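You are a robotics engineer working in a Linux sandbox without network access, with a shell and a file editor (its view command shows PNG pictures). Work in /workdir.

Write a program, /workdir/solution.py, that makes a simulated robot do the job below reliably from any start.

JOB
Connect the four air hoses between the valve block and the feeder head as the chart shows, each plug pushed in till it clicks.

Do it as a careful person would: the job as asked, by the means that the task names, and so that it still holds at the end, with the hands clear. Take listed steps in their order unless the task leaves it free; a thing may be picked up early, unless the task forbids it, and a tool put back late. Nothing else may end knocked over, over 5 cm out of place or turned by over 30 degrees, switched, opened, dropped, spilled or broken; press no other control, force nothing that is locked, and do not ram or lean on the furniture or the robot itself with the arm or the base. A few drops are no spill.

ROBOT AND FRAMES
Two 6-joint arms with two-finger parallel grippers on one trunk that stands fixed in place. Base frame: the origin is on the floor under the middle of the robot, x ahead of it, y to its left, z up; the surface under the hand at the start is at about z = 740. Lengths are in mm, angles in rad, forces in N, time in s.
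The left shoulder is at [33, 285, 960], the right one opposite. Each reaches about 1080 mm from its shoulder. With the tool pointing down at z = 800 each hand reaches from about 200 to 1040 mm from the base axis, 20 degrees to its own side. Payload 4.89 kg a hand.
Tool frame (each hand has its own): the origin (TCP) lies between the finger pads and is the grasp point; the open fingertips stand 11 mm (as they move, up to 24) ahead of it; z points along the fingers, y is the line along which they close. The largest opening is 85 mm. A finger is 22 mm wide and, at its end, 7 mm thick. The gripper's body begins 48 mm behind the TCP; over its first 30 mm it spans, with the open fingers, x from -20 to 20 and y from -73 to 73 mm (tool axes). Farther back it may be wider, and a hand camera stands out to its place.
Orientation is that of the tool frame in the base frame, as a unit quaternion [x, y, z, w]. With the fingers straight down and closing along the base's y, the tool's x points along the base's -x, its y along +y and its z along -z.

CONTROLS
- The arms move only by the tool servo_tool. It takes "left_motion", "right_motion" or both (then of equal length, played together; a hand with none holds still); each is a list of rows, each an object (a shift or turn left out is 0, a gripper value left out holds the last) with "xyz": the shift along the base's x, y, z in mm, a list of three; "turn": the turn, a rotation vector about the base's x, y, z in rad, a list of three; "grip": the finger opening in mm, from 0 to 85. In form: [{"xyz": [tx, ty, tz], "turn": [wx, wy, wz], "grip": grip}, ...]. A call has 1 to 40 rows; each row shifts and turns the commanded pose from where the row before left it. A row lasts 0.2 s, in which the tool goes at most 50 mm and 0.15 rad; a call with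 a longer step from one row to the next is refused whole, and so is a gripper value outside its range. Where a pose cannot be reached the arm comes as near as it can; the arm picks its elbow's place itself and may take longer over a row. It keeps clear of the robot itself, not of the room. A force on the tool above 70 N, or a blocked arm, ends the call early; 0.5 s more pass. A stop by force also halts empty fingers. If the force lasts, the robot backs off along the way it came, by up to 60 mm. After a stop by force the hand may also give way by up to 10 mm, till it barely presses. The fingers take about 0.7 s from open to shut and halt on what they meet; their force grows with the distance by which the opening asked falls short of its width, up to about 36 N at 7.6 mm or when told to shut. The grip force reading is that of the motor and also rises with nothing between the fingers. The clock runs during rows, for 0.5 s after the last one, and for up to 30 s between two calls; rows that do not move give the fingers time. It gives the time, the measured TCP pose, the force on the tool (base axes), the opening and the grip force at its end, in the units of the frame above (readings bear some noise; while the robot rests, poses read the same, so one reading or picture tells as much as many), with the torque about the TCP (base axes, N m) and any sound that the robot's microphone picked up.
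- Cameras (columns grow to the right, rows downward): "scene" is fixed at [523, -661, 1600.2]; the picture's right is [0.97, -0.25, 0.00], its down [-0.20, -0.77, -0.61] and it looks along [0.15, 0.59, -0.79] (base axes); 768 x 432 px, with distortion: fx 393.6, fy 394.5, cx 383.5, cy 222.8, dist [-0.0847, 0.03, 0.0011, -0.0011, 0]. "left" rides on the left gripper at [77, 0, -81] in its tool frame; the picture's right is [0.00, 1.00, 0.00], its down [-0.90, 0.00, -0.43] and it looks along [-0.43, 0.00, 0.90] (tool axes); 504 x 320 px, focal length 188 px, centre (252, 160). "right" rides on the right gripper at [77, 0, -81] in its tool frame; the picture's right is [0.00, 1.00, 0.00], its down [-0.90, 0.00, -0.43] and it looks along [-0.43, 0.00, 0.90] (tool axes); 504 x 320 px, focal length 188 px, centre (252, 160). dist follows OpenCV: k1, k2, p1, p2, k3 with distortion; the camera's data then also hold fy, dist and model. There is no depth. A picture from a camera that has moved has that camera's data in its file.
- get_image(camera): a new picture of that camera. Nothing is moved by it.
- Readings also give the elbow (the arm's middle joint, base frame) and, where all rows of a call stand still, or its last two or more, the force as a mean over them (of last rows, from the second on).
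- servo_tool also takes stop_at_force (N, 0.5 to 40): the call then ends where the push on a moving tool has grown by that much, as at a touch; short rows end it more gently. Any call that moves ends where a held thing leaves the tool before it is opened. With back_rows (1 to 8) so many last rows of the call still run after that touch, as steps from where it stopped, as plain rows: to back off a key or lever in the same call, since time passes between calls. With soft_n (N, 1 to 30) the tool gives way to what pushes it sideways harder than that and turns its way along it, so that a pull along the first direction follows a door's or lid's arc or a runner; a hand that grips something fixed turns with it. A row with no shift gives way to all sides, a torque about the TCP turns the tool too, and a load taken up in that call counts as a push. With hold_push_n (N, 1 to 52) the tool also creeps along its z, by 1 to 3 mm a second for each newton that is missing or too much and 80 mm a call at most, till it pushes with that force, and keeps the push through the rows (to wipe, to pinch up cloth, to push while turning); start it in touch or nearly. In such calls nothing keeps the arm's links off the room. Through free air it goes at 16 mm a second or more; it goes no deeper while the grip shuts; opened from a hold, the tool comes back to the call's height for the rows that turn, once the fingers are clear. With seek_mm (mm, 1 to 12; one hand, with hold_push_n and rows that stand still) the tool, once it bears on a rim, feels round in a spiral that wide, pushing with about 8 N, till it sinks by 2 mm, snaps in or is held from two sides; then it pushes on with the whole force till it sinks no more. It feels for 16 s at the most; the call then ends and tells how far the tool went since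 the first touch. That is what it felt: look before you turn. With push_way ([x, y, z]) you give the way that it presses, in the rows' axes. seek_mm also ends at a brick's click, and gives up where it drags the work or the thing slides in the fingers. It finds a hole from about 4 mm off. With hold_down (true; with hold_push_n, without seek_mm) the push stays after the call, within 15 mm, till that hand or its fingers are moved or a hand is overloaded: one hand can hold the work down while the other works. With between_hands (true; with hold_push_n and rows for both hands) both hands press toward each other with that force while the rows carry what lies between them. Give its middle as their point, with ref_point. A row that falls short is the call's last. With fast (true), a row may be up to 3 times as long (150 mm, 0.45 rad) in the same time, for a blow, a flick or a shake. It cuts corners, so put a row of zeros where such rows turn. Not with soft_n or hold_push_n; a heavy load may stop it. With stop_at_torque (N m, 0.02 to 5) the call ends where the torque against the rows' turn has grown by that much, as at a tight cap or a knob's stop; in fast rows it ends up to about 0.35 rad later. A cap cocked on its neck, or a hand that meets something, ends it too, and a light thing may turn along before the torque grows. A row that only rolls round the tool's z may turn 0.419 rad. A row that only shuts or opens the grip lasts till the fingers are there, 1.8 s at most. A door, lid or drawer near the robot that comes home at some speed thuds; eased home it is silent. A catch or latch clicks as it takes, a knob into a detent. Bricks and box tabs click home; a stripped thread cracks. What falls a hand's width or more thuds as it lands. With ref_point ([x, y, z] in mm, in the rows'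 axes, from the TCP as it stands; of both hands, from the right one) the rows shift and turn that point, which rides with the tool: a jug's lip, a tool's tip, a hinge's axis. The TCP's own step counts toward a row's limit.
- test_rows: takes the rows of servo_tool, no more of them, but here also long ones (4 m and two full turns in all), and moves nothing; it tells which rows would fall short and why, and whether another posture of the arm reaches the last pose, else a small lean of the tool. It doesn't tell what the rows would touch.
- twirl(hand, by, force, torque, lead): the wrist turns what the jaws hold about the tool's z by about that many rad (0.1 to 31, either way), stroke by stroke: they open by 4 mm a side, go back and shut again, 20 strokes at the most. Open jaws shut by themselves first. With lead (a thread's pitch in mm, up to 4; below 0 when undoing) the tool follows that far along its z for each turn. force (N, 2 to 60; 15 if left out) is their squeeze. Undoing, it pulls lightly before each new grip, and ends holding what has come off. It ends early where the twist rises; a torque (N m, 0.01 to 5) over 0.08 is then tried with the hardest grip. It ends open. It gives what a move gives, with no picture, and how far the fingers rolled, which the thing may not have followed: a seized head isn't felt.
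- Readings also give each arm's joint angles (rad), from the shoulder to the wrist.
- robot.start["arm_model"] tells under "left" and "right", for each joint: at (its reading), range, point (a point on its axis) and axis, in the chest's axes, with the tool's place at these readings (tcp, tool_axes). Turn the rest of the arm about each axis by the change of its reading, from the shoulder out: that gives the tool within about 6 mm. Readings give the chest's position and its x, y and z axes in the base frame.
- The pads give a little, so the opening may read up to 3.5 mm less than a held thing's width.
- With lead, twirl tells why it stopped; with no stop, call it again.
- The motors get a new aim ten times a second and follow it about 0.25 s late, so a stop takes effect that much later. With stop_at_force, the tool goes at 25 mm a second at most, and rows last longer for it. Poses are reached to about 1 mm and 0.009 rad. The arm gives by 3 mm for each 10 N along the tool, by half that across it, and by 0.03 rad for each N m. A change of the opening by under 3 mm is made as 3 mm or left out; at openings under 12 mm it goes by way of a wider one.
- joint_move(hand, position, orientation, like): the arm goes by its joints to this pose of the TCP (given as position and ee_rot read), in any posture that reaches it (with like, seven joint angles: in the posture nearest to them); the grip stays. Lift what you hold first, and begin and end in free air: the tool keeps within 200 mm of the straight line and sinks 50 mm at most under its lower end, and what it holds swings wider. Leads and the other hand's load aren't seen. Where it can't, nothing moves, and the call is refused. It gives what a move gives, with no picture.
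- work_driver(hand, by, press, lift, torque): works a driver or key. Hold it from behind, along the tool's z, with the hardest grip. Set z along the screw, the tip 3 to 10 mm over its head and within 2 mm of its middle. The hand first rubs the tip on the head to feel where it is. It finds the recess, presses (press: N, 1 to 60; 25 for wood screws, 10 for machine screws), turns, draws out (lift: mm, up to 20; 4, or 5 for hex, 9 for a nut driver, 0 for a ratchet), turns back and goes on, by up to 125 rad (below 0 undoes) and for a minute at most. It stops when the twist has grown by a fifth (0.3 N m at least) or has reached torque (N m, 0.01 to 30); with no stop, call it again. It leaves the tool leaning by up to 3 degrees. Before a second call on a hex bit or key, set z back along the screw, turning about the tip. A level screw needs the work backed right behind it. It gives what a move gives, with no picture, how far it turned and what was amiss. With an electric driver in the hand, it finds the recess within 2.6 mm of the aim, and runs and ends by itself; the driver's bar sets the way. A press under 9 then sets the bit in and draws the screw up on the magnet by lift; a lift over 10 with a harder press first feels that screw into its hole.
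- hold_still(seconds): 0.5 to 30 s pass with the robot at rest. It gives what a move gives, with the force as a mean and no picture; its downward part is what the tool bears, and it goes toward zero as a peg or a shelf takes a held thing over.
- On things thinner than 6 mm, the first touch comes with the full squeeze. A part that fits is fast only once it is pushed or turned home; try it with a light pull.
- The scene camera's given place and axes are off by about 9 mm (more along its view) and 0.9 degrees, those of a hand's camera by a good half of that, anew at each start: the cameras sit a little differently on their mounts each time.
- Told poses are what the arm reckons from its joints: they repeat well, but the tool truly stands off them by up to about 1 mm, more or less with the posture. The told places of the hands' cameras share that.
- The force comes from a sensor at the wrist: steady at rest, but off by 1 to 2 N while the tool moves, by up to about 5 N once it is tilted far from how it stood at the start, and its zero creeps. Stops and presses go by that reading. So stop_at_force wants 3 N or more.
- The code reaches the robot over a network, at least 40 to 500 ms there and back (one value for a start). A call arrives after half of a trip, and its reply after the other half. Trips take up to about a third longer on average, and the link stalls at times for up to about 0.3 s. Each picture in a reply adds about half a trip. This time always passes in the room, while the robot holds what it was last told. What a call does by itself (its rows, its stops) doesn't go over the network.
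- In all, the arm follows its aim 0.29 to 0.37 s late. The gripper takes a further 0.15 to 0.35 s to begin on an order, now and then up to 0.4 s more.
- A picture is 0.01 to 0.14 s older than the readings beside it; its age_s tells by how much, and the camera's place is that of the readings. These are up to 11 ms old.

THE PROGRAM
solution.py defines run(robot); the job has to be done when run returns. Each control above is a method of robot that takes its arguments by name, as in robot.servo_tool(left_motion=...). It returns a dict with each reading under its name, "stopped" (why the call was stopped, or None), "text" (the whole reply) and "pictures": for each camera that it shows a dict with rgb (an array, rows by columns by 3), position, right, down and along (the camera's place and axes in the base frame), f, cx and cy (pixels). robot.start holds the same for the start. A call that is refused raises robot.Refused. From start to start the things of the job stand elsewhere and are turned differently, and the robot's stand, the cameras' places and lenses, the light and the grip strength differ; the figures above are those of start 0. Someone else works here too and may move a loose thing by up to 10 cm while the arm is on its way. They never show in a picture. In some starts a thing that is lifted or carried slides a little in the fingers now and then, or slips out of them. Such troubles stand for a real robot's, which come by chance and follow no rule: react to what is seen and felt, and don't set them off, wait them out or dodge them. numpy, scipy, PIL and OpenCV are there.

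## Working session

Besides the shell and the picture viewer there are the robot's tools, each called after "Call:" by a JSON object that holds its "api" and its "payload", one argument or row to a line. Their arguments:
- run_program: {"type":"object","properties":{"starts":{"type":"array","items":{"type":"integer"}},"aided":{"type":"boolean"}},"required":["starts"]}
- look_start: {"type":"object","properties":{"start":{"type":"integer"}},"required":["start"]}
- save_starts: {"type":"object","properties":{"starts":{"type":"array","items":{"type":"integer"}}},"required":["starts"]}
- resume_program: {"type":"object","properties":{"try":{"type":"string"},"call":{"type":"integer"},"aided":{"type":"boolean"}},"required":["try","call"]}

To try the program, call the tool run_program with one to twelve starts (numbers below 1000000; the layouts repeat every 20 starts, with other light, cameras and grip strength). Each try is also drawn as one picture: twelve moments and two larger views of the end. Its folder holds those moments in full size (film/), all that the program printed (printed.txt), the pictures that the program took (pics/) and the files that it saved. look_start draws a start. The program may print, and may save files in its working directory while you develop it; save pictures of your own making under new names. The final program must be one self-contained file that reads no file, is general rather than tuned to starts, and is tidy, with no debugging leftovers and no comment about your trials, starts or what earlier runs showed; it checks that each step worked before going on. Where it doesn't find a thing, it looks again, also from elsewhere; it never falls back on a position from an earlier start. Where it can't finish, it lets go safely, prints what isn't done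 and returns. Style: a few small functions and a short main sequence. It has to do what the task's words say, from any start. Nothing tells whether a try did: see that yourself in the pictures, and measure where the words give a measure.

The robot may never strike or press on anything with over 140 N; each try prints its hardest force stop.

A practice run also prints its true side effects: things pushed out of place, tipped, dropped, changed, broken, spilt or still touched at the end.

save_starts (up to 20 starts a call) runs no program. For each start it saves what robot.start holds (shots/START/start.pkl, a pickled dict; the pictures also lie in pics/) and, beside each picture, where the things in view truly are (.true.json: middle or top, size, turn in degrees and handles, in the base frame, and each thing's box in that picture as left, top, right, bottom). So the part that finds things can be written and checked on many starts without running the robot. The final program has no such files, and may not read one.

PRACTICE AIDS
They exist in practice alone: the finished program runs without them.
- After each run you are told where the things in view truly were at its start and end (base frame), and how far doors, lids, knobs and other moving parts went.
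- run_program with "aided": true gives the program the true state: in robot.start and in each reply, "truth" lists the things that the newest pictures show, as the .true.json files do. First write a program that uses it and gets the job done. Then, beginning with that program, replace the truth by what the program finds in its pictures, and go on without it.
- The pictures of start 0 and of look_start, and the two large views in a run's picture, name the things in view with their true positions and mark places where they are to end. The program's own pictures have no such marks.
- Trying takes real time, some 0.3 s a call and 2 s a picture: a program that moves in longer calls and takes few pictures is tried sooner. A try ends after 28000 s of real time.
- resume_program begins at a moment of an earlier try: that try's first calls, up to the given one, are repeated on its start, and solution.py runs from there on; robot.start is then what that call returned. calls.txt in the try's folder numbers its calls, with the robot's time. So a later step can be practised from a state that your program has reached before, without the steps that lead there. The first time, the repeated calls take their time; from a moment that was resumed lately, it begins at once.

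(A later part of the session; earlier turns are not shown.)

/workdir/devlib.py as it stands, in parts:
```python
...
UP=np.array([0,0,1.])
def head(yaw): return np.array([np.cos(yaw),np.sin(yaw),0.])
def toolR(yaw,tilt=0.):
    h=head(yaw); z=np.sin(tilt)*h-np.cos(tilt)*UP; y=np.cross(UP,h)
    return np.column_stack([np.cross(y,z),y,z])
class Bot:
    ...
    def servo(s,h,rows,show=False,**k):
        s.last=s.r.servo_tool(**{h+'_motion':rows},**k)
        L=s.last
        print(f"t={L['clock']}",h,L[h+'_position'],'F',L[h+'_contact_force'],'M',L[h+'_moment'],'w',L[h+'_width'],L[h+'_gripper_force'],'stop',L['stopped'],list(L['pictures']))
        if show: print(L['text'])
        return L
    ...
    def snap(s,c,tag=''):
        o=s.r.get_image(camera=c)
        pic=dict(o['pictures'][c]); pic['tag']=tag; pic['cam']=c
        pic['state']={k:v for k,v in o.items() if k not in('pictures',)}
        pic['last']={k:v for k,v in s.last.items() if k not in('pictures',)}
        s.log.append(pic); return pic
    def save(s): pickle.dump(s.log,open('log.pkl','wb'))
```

View /workdir/v/m.png

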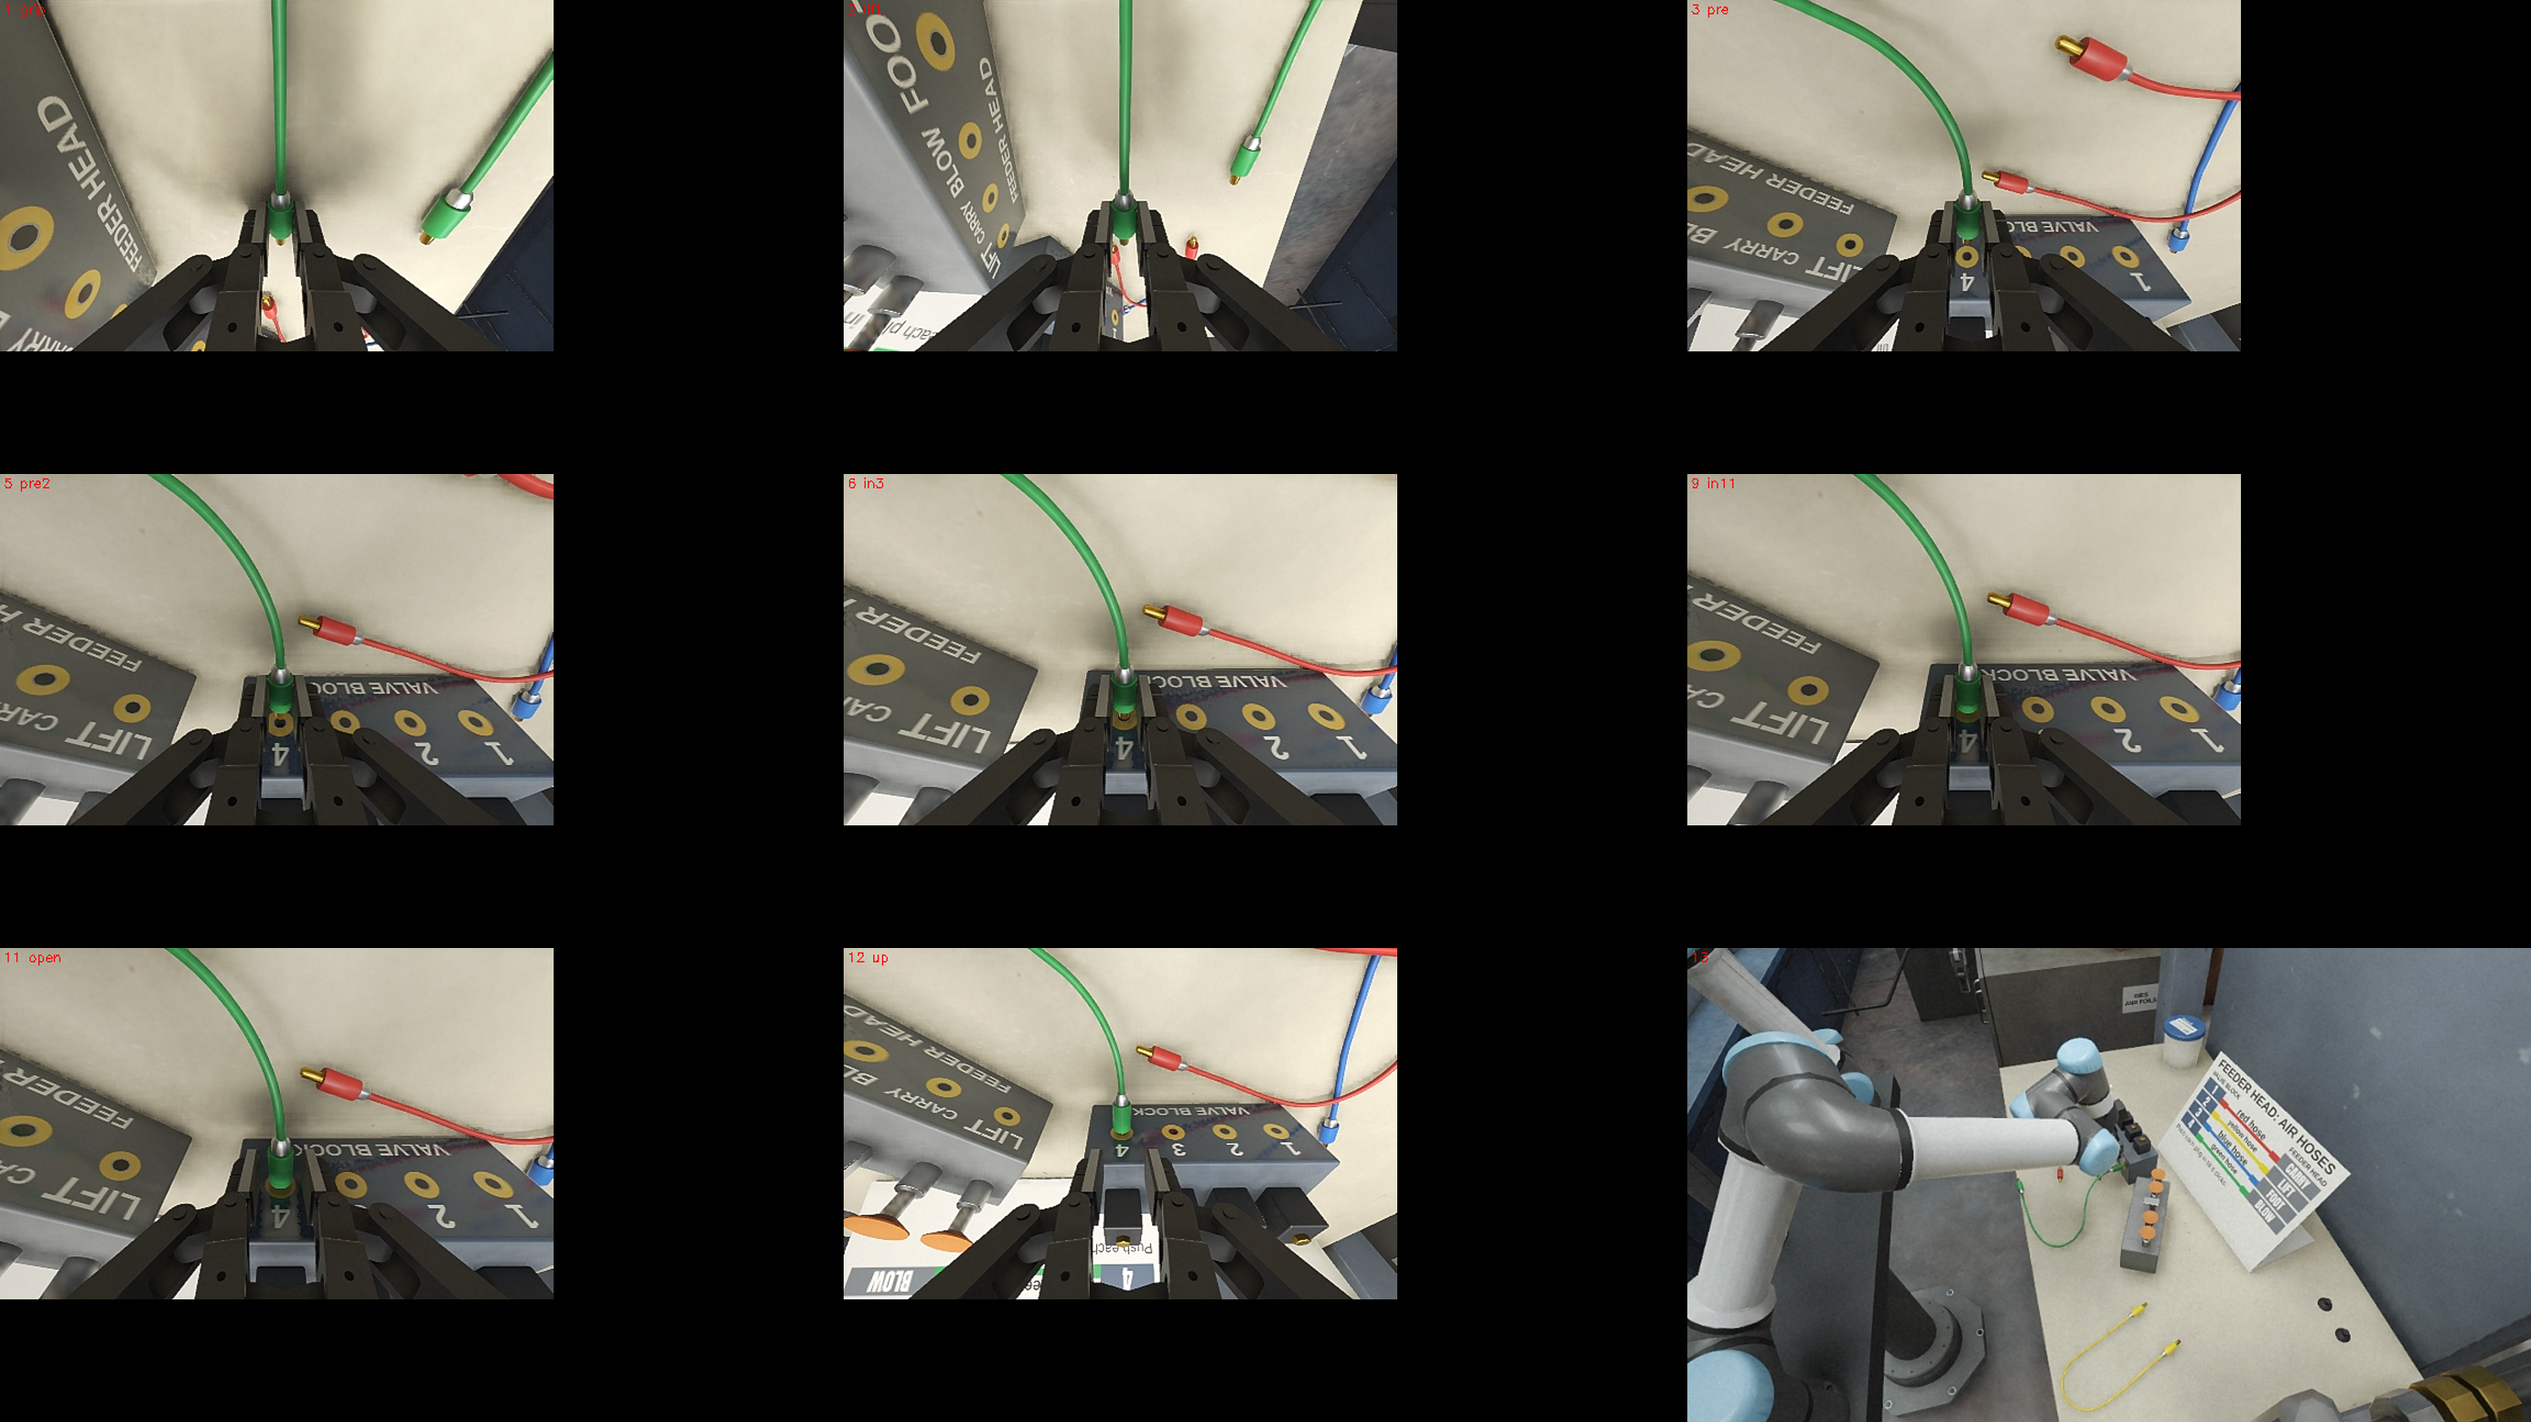

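```bash
cd /workdir; tail -9 runs/003_start0/calls.txt; cat > exp3.py <<'E'
def extra(o): return [x for x in o['text'].split('\n') if not x.startswith(('left','right','chest','clock'))],[k for k in o if not k.startswith(('left','right','chest','clock'))]
def run(robot):
    b=Bot(robot); H='right'
    try:
        t=np.radians(15)
        yw=0.181; n=head(yw); l=np.cross(UP,n)
        R=toolR(yw,t)
        for i in range(12):
            o=b.servo(H,[{'xyz':(n*1.5).tolist()},{},{}])
            print(extra(o))
            p=b.snap(H,'in%d'%i)
            print([(t['name'],t['centre'],t['yaw'],t['tilt']) for t in p['state']['truth'] if t['name'] in('green plug','valve block')])
            if np.dot(o[H+'_contact_force'],n)<-52: break
        for i in range(5):
            o=b.servo(H,[{'xyz':(-n*4).tolist()},{},{}])
            print(extra(o))
            if np.dot(o[H+'_contact_force'],n)>2: break
        b.servo(H,[{'grip':26}])
        b.snap(H,'open')
        b.servo(H,[{'xyz':(-R[:,2]*20).tolist()}]*3)
        b.snap(H,'up'); b.snap('scene')
    finally:
        b.save()
E
cat devlib.py exp3.py > solution.py
```

```text
64 68.9 s servo_tool
65 70.2 s servo_tool
66 70.3 s get_image
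67 70.4 s get_image
68 72.2 s servo_tool
69 72.2 s get_image
70 73.6 s servo_tool
71 73.7 s get_image
72 73.8 s get_image
```

Call:
{"api": "resume_program", "payload": {
  "try": "runs/003_start0",
  "call": 65,
  "aided": true
}}

```text
start 0: the program ran to its end; ended at 95 s after 32 calls; force stops 0; side effects: none; picture: runs/004_start0/film.png
truly, at the start (base frame, mm): red hose middle [652.0, 181.0, 746.0]; red plug middle [689.0, 46.0, 747.0], turned 169.0 degrees; red plug middle [590.0, 64.0, 747.0], turned 169.0 degrees; yellow hose middle [580.0, -433.0, 743.0]; yellow plug middle [678.0, -335.0, 747.0], turned -67.0 degrees; yellow plug middle [718.0, -427.0, 747.0], turned -66.0 degrees; blue hose middle [609.0, 238.0, 743.0]; blue plug middle [689.0, 350.0, 747.0], turned -57.0 degrees; blue plug middle [744.0, 266.0, 747.0], turned -57.0 degrees; green hose middle [549.0, -201.0, 743.0]; green plug middle [540.0, -63.0, 747.0], turned -17.0 degrees; green plug middle [635.0, -93.0, 747.0], turned -17.0 degrees; feeder head middle [749.0, -157.0, 805.0], turned -117.0 degrees; valve block middle [773.0, 95.0, 801.0], turned -80.0 degrees
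truly, at the end (base frame, mm): red hose middle [652.0, 181.0, 746.0]; red plug middle [689.0, 46.0, 747.0], turned 169.0 degrees; red plug middle [590.0, 64.0, 747.0], turned 169.0 degrees; yellow hose middle [580.0, -433.0, 743.0]; yellow plug middle [678.0, -335.0, 747.0], turned -67.0 degrees; yellow plug middle [718.0, -427.0, 747.0], turned -66.0 degrees; blue hose middle [609.0, 238.0, 743.0]; blue plug middle [689.0, 350.0, 747.0], turned -57.0 degrees; blue plug middle [744.0, 266.0, 747.0], turned -57.0 degrees; green hose middle [586.0, -60.0, 754.0]; green plug middle [484.0, 58.0, 748.0], turned 9.0 degrees; green plug middle [750.0, 18.0, 787.0], turned -77.0 degrees; valve block middle [782.0, 97.0, 801.0], turned -76.0 degrees; feeder head middle [749.0, -157.0, 805.0], turned -117.0 degrees; hose chart middle [996.0, -91.0, 873.0], turned -79.0 degrees
0, 18.0, 788.0], -79.0, 90), ('valve block', [775.0, 95.0, 801.0], -79.0, 0)]
t=80.1 right [737.1, 15.8, 806.4] F [-19.6, -12.6, 5.8] M [-0.42, 0.29, 0.13] w 14.8 36.0 stop None []
([], ['stopped', 'text', 'truth', 'pictures'])
[('green plug', [484.0, 56.0, 748.0], 6.0, 90), ('green plug', [743.0, 17.0, 788.0], -79.0, 91), ('valve block', [778.0, 95.0, 801.0], -77.0, 0)]
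t=81.6 right [737.1, 15.8, 806.4] F [-21.2, -12.5, 6.0] M [-0.11, 0.45, 0.24] w 14.8 35.6 stop None []
([], ['stopped', 'text', 'truth', 'pictures'])
[('green plug', [484.0, 56.0, 748.0], 6.0, 90), ('green plug', [743.0, 17.0, 788.0], -79.0, 91), ('valve block', [778.0, 95.0, 801.0], -77.0, 0)]
t=83.0 right [739.6, 15.7, 806.6] F [-21.1, -13.7, 5.7] M [-0.43, 0.25, 0.27] w 14.8 35.7 stop None []
([], ['stopped', 'text', 'truth', 'pictures'])
[('green plug', [484.0, 57.0, 748.0], 7.0, 90), ('green plug', [746.0, 17.0, 788.0], -79.0, 91), ('valve block', [779.0, 96.0, 801.0], -77.0, 0)]
t=84.4 right [740.7, 15.8, 806.7] F [-21.5, -14.2, 6.1] M [-0.2, 0.47, 0.6] w 14.8 35.8 stop None []
([], ['stopped', 'text', 'truth', 'pictures'])
[('green plug', [484.0, 57.0, 748.0], 7.0, 90), ('green plug', [747.0, 18.0, 788.0], -79.0, 91), ('valve block', [780.0, 96.0, 801.0], -76.0, 0)]
t=85.9 right [742.1, 16.1, 806.5] F [-23.1, -14.2, 5.6] M [-0.56, 0.28, 0.48] w 14.8 36.3 stop None []
([], ['stopped', 'text', 'truth', 'pictures'])
[('green plug', [484.0, 57.0, 748.0], 8.0, 90), ('green plug', [748.0, 18.0, 788.0], -78.0, 91), ('valve block', [781.0, 96.0, 801.0], -76.0, 0)]
t=87.3 right [743.6, 16.8, 806.3] F [-22.2, -14.1, 5.6] M [-0.23, 0.48, 0.66] w 14.8 36.0 stop None []
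([], ['stopped', 'text', 'truth', 'pictures'])
[('green plug', [484.0, 57.0, 748.0], 8.0, 90), ('green plug', [750.0, 18.0, 788.0], -78.0, 91), ('valve block', [782.0, 97.0, 801.0], -76.0, 0)]
t=89.0 right [743.4, 16.8, 806.2] F [-12.3, -10.8, 3.8] M [-0.34, 0.2, 0.49] w 15.2 36.2 stop None []
([], ['stopped', 'text', 'truth', 'pictures'])
t=90.3 right [743.2, 16.8, 806.0] F [1.2, -7.5, 2.3] M [-0.29, 0.12, 0.51] w 15.2 35.5 stop None []
([], ['stopped', 'text', 'truth', 'pictures'])
t=91.6 right [743.0, 16.5, 806.2] F [11.0, -3.1, 0.3] M [-0.23, -0.02, 0.41] w 15.2 36.2 stop None []
([], ['stopped', 'text', 'truth', 'pictures'])
t=93.3 right [742.8, 16.2, 806.2] F [-1.7, -0.5, -0.1] M [-0.09, 0.0, -0.03] w 25.6 0.0 stop None []
t=94.8 right [723.2, 15.7, 862.9] F [-0.2, 1.0, -0.2] M [-0.11, -0.02, -0.06] w 25.6 0.1 stop None []
```

```bash
cd /workdir; head -20 runs/004_start0/printed.txt
```

```text
t=71.5 right [725.6, 15.7, 806.0] F [-25.0, -8.0, 5.6] M [-0.25, 0.42, -0.12] w 14.8 35.5 stop None []
([], ['stopped', 'text', 'truth', 'pictures'])
[('green plug', [485.0, 54.0, 748.0], 3.0, 90), ('green plug', [732.0, 17.0, 787.0], -80.0, 93), ('valve block', [774.0, 95.0, 801.0], -80.0, 0)]
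t=72.9 right [728.7, 15.9, 806.1] F [-22.4, -8.4, 5.6] M [-0.21, 0.37, -0.14] w 14.8 35.6 stop None []
([], ['stopped', 'text', 'truth', 'pictures'])
[('green plug', [485.0, 55.0, 748.0], 4.0, 90), ('green plug', [735.0, 18.0, 787.0], -80.0, 92), ('valve block', [774.0, 95.0, 801.0], -79.0, 0)]
t=74.4 right [729.8, 16.0, 806.4] F [-20.8, -7.6, 5.6] M [-0.17, 0.35, -0.1] w 14.8 35.6 stop None []
(['heard: snap'], ['stopped', 'text', 'heard', 'truth', 'pictures'])
[('green plug', [485.0, 55.0, 748.0], 4.0, 90), ('green plug', [736.0, 18.0, 787.0], -80.0, 92), ('valve block', [774.0, 95.0, 801.0], -79.0, 0)]
t=75.8 right [730.7, 16.1, 806.3] F [-24.1, -8.8, 6.4] M [-0.17, 0.42, -0.09] w 14.8 36.2 stop None []
([], ['stopped', 'text', 'truth', 'pictures'])
[('green plug', [485.0, 55.0, 748.0], 4.0, 90), ('green plug', [737.0, 18.0, 787.0], -80.0, 92), ('valve block', [774.0, 95.0, 801.0], -79.0, 0)]
t=77.3 right [731.7, 16.0, 806.5] F [-26.5, -11.6, 7.2] M [-0.22, 0.46, -0.06] w 14.8 35.7 stop None []
([], ['stopped', 'text', 'truth', 'pictures'])
[('green plug', [485.0, 55.0, 748.0], 4.0, 90), ('green plug', [738.0, 18.0, 788.0], -80.0, 90), ('valve block', [774.0, 95.0, 801.0], -79.0, 0)]
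t=78.7 right [732.7, 15.9, 806.6] F [-27.2, -11.7, 6.6] M [-0.29, 0.45, -0.01] w 14.8 35.1 stop None []
([], ['stopped', 'text', 'truth', 'pictures'])
[('green plug', [485.0, 55.0, 748.0], 5.0, 90), ('green plug', [739.0, 18.0, 788.0], -79.0, 90), ('valve block', [775.0, 95.0, 801.0], -79.0, 0)]
t=80.1 right [737.1, 15.8, 806.4] F [-19.6, -12.6, 5.8] M [-0.42, 0.29, 0.13] w 14.8 36.0 stop None []
([], ['stopped', 'text', 'truth', 'pictures'])
```

```bash
cd /workdir; cat > p_base.py <<'E'
import cv2
import numpy as np
from scipy.optimize import least_squares
from scipy.spatial.transform import Rotation

UP = np.array([0.0, 0.0, 1.0])
BENCH = 740.0
PORT_Z, PORT_PITCH, RING_IN, RING_OUT = BENCH + 46.7, 46.0, 4.7, 10.4
SIDE = {"left": 1.0, "right": -1.0}


def heading(yaw, pitch=0.0):
    return np.array([np.cos(yaw) * np.cos(pitch), np.sin(yaw) * np.cos(pitch), np.sin(pitch)])


def left_of(yaw):
    return heading(yaw + np.pi / 2)


def wrap(angle):
    return (angle + np.pi) % (2 * np.pi) - np.pi


def tool_axes(yaw, lean=0.0):
    z, y = heading(yaw, lean - np.pi / 2), left_of(yaw)
    return np.column_stack([np.cross(y, z), y, z])


class View:
    def __init__(self, hand, picture, mount):
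        self.hand, self.raw, self.mount = hand, picture, mount
        self.rgb = np.asarray(picture["rgb"], np.float32)
        self.centre = np.array([picture["cx"], picture["cy"]]) - 0.5

    def camera(self, mount=None):
        mount = self.mount if mount is None else mount
        axes = np.column_stack([self.raw[k] for k in ("right", "down", "along")])
        return (self.raw["position"] + axes @ mount[:3],
                axes @ Rotation.from_rotvec(mount[3:6]).as_matrix(), self.raw["f"] * (1 + mount[6]))

    def project(self, points, mount=None):
        place, axes, focal = self.camera(mount)
        q = (points - place) @ axes
        return q[..., :2] / np.maximum(q[..., 2:], 1e-3) * focal + self.centre

    def sample(self, image, points):
        uv = np.clip(self.project(points), -1e4, 1e4).astype(np.float32)
        return cv2.remap(image, uv[..., 0], uv[..., 1], cv2.INTER_LINEAR)


def ports(block, z=PORT_Z):
    return np.array([block[0], block[1], z]) + np.outer([1.5, 0.5, -0.5, -1.5], PORT_PITCH * left_of(block[2]))


def yellowness(view):
    r, g, b = np.moveaxis(view.rgb, 2, 0)
    return np.clip(np.minimum(r, 1.25 * g) - b, 0, None)


def port_rows(view):
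    step = 3.0
    x, y = np.meshgrid(np.arange(480, 980, step), np.arange(-450, 520, step))
    grid = np.dstack([x, y, np.full_like(x, PORT_Z)])
    bright = view.rgb.max(2)
    tint = yellowness(view) / (bright + 20)
    turn = np.arange(8) * np.pi / 4
    circle = np.column_stack([0 * turn, np.cos(turn), np.sin(turn)])
    on = np.sort([view.sample(tint, grid + 7.3 * c) for c in circle], 0)[:6].mean(0)
    off = np.sort([view.sample(tint, grid + 15.0 * c) for c in circle], 0)[2:7].mean(0)
    ring = np.clip(on - off, -0.1, 0.3)
    best, best_yaw = np.full(x.shape, -1.0), np.zeros(x.shape)
    for yaw in np.radians(np.arange(-60, 61, 2.0)):
        shifts = ports([0, 0, yaw])[:, :2] / step
        hits = [cv2.warpAffine(ring, np.float32([[1, 0, -u], [0, 1, -v]]), ring.shape[::-1]) for u, v in shifts]
        score = np.mean(hits, 0)
        best_yaw[score > best] = yaw
        best = np.maximum(best, score)
    rows = []
    for _ in range(2):
        k = np.unravel_index(best.argmax(), best.shape)
        rows.append((float(best[k]), np.array([x[k], y[k], best_yaw[k]])))
        best[np.hypot(x - x[k], y - y[k]) < 170] = -1
    return rows


def ring_near(view, port, yaw, reach):
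    step, half = 0.4, 33
    span = np.arange(-half - int(reach / step), half + int(reach / step) + 1) * step
    across, up = np.meshgrid(span, span)
    patch = view.sample(yellowness(view), port + across[..., None] * left_of(yaw) + up[..., None] * UP)
    radius = np.hypot(*np.mgrid[-half:half + 1, -half:half + 1]) * step
    place, _, focal = view.camera()
    blur = 0.8 * np.linalg.norm(port - place) / focal / step
    model = cv2.GaussianBlur(((radius > RING_IN) & (radius < RING_OUT)).astype(np.float32), (0, 0), blur)
    match = cv2.matchTemplate(patch, model, cv2.TM_CCOEFF_NORMED)
    i, j = np.array(np.unravel_index(match[1:-1, 1:-1].argmax(), np.array(match.shape) - 2)) + 1
    peak = lambda a, b, c: np.clip(0.5 * (a - c) / min(a - 2 * b + c, -1e-9), -1, 1)
    up = span[i + half] + step * peak(*match[i - 1:i + 2, j])
    across = span[j + half] + step * peak(*match[i, j - 1:j + 2])
    return float(match[i, j]), view.project(port + across * left_of(yaw) + up * UP)
E
cat > p_dev.py <<'E'
import pickle, time
def extra(o): return [x for x in o['text'].split('\n') if not x.startswith(('left','right','chest','clock'))]
class Rig:
    def __init__(s,robot):
        s.robot=robot; s.state=robot.start; s.log=[]; s.mount={h:np.zeros(7) for h in SIDE}
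    def pose(s,h):
        return np.array(s.state[h+'_position']),Rotation.from_quat(s.state[h+'_ee_rot']).as_matrix()
    def force(s,h): return np.array(s.state.get(h+'_mean force',s.state[h+'_contact_force']))
    def rows(s,h,p,R=None,grip=None,step=45,n=None):
        p0,R0=s.pose(h)
        d=np.array(p)-p0; w=np.zeros(3) if R is None else Rotation.from_matrix(R@R0.T).as_rotvec()
        n=n or int(max(1,np.ceil(np.linalg.norm(d)/step),np.ceil(np.linalg.norm(w)/0.14)))
        rows=[{'xyz':(d/n).tolist(),'turn':(w/n).tolist()} for _ in range(n)]
        if grip is not None: rows[0]['grip']=grip
        return rows
    def servo(s,h,rows,quiet=False,**k):
        s.state=L=s.robot.servo_tool(**{h+'_motion':rows},**k)
        if not quiet: print(f"t={L['clock']}",h,L[h+'_position'],'F',s.force(h),'M',L[h+'_moment'],'w',L[h+'_width'],extra(L))
        return L
    def move(s,h,p,R=None,grip=None,step=45,n=None,**k):
        return s.servo(h,s.rows(h,p,R,grip,step,n),**k)
    def look(s,c,tag=''):
        o=s.robot.get_image(camera=c)
        pic=dict(o['pictures'][c]); pic['tag']=tag; pic['cam']=c; pic['truth']=o.get('truth')
        pic['last']={k:v for k,v in s.state.items() if k not in('pictures',)}
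        s.log.append(pic); s.truth=o.get('truth')
        return View(c,pic,s.mount.get(c,np.zeros(7)))
    def save(s): pickle.dump(s.log,open('log.pkl','wb'))

def adjust(rig,blocks,views):
    for reach in (16,6,3):
        obs=[]
        for v in views:
            for i,b in enumerate(blocks):
                for j,P in enumerate(ports(b)):
                    to=P-v.camera()[0]
                    if np.linalg.norm(to)<400 and to@heading(b[2])>0.4*np.linalg.norm(to):
                        q,uv=ring_near(v,P,b[2],reach)
                        if q>(0.8 if reach>3 else 0.9): obs.append((v,i,j,uv))
        sig=np.array([4,4,4,.008,.008,.008,.004])
        def res(x):
            m={'left':x[:7],'right':x[7:14]}
            return np.concatenate([(v.project(ports(x[14+3*i:17+3*i],x[20])[j],m[v.hand])-uv)/0.4 for v,i,j,uv in obs]+[x[:7]/sig,x[7:14]/sig,[(x[20]-PORT_Z)/2]])
        x=np.r_[rig.mount['left'],rig.mount['right'],blocks[0],blocks[1],PORT_Z]
        s=least_squares(res,x,loss='soft_l1',x_scale='jac'); x=s.x
        rig.mount['left'][:]=x[:7]; rig.mount['right'][:]=x[7:14]; blocks=[x[14:17],x[17:20]]
        print(len(obs),np.round(x,3).tolist(),'rms',np.sqrt(np.mean(s.fun**2))*0.4)
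    return blocks
def survey(rig):
    for h in SIDE: rig.move(h,[430,SIDE[h]*430,1080],tool_axes(0))
    rig.move('left',[480,100,980],tool_axes(0,np.radians(32)))
    v=rig.look('left','wide'); rows=port_rows(v); print(rows)
    blocks=sorted([b for s,b in rows],key=lambda b:-b[1])
    views=[]
    for h in SIDE:
        b=blocks[0 if h=='left' else 1]; c=ports(b).mean(0); mid=(ports(blocks[0]).mean(0)+ports(blocks[1]).mean(0))/2
        for aim,yaw,lean,back,z in [(mid,0,35,150,130),(c,b[2],30,90,85),(c,b[2]+0.5,25,70,100),(c,b[2]-0.5,25,70,100),(c,b[2],0,60,130)]:
            rig.move(h,aim-back*heading(yaw)+z*UP,tool_axes(yaw,np.radians(lean)))
            views.append(rig.look(h,'cal'))
        rig.move(h,[430,SIDE[h]*430,1080],tool_axes(0))
    return adjust(rig,blocks,views)
E
cat > exp4.py <<'E'
def run(robot):
    rig=Rig(robot)
    try:
        blocks=survey(rig)
        T=[t for p in rig.log for t in p['truth']]
        for H,col,bi,pj in (('left','red',0,1),('right','green',1,2)):
            rig.move(H,[520,SIDE[H]*100,1000],tool_axes(0)); rig.look(H,'over')
            pl=[t for t in rig.truth if t['name']==col+' plug']
            pl=min(pl,key=lambda t:t['centre'][0])
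            t=np.radians(15); yaw=wrap(np.radians(pl['yaw']+90)); c=np.array(pl['centre'])-2.5*heading(yaw); c[2]=747.4
            R=tool_axes(yaw,t); G=-19.5*R[:,2]
            rig.move(H,c+G+150*UP,R,grip=30); rig.look(H,'above')
            rig.move(H,c+G+50*UP,R); rig.look(H,'near')
            rig.move(H,c+G+5*UP,R)
            rig.servo(H,[{'xyz':[0,0,-2]}]*5,stop_at_force=4)
            rig.servo(H,[{'xyz':[0,0,1.0]},{'grip':0}])
            p,Rm=rig.pose(H); inhand=Rm.T@(c-p); print('inhand',inhand); rig.look(H,'grip')
            rig.servo(H,[{'xyz':[0,0,20]}]*3)
            b=blocks[bi]; P=ports(b)[pj]; n=heading(b[2]); R=tool_axes(b[2],t); inhand[1]=0; G=-R@inhand
            rig.move(H,P-60*n+G+15*UP,R,step=20); rig.look(H,'pre')
            rig.move(H,P-31*n+G,R,step=20); rig.move(H,P-30*n+G,R); rig.look(H,'pre2')
            f0=rig.force(H); A=np.array([n,left_of(b[2]),UP]); after=0
            for i in range(34):
                o=rig.servo(H,[{'xyz':(n*(2 if i<4 else 1)).tolist()},{},{}],quiet=True)
                print('  ',np.round(A@(rig.pose(H)[0]-G+27*n-P),1),np.round(A@(rig.force(H)-f0),1),o.get('heard',''))
                after+=bool(after or o.get('heard'))
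                if after>9 or (A@(rig.pose(H)[0]-G+27*n-P))[0]>21: break
            rig.look(H,'in')
            print([(t['name'],t['centre'],t['yaw'],t['tilt']) for t in rig.truth if t['name'] in(col+' plug','valve block','feeder head')])
            rig.servo(H,[{'xyz':(n*(rig.force(H)@n)*0.3).tolist()}])
            rig.servo(H,[{'grip':26}])
            rig.servo(H,[{'xyz':(-R[:,2]*30).tolist()}]*3); rig.look(H,'up')
            rig.move(H,[430,SIDE[H]*430,1080],tool_axes(0),grip=85)
    finally:
        rig.save()
E
cat p_base.py p_dev.py exp4.py > solution.py
```

```text
(no output)
```

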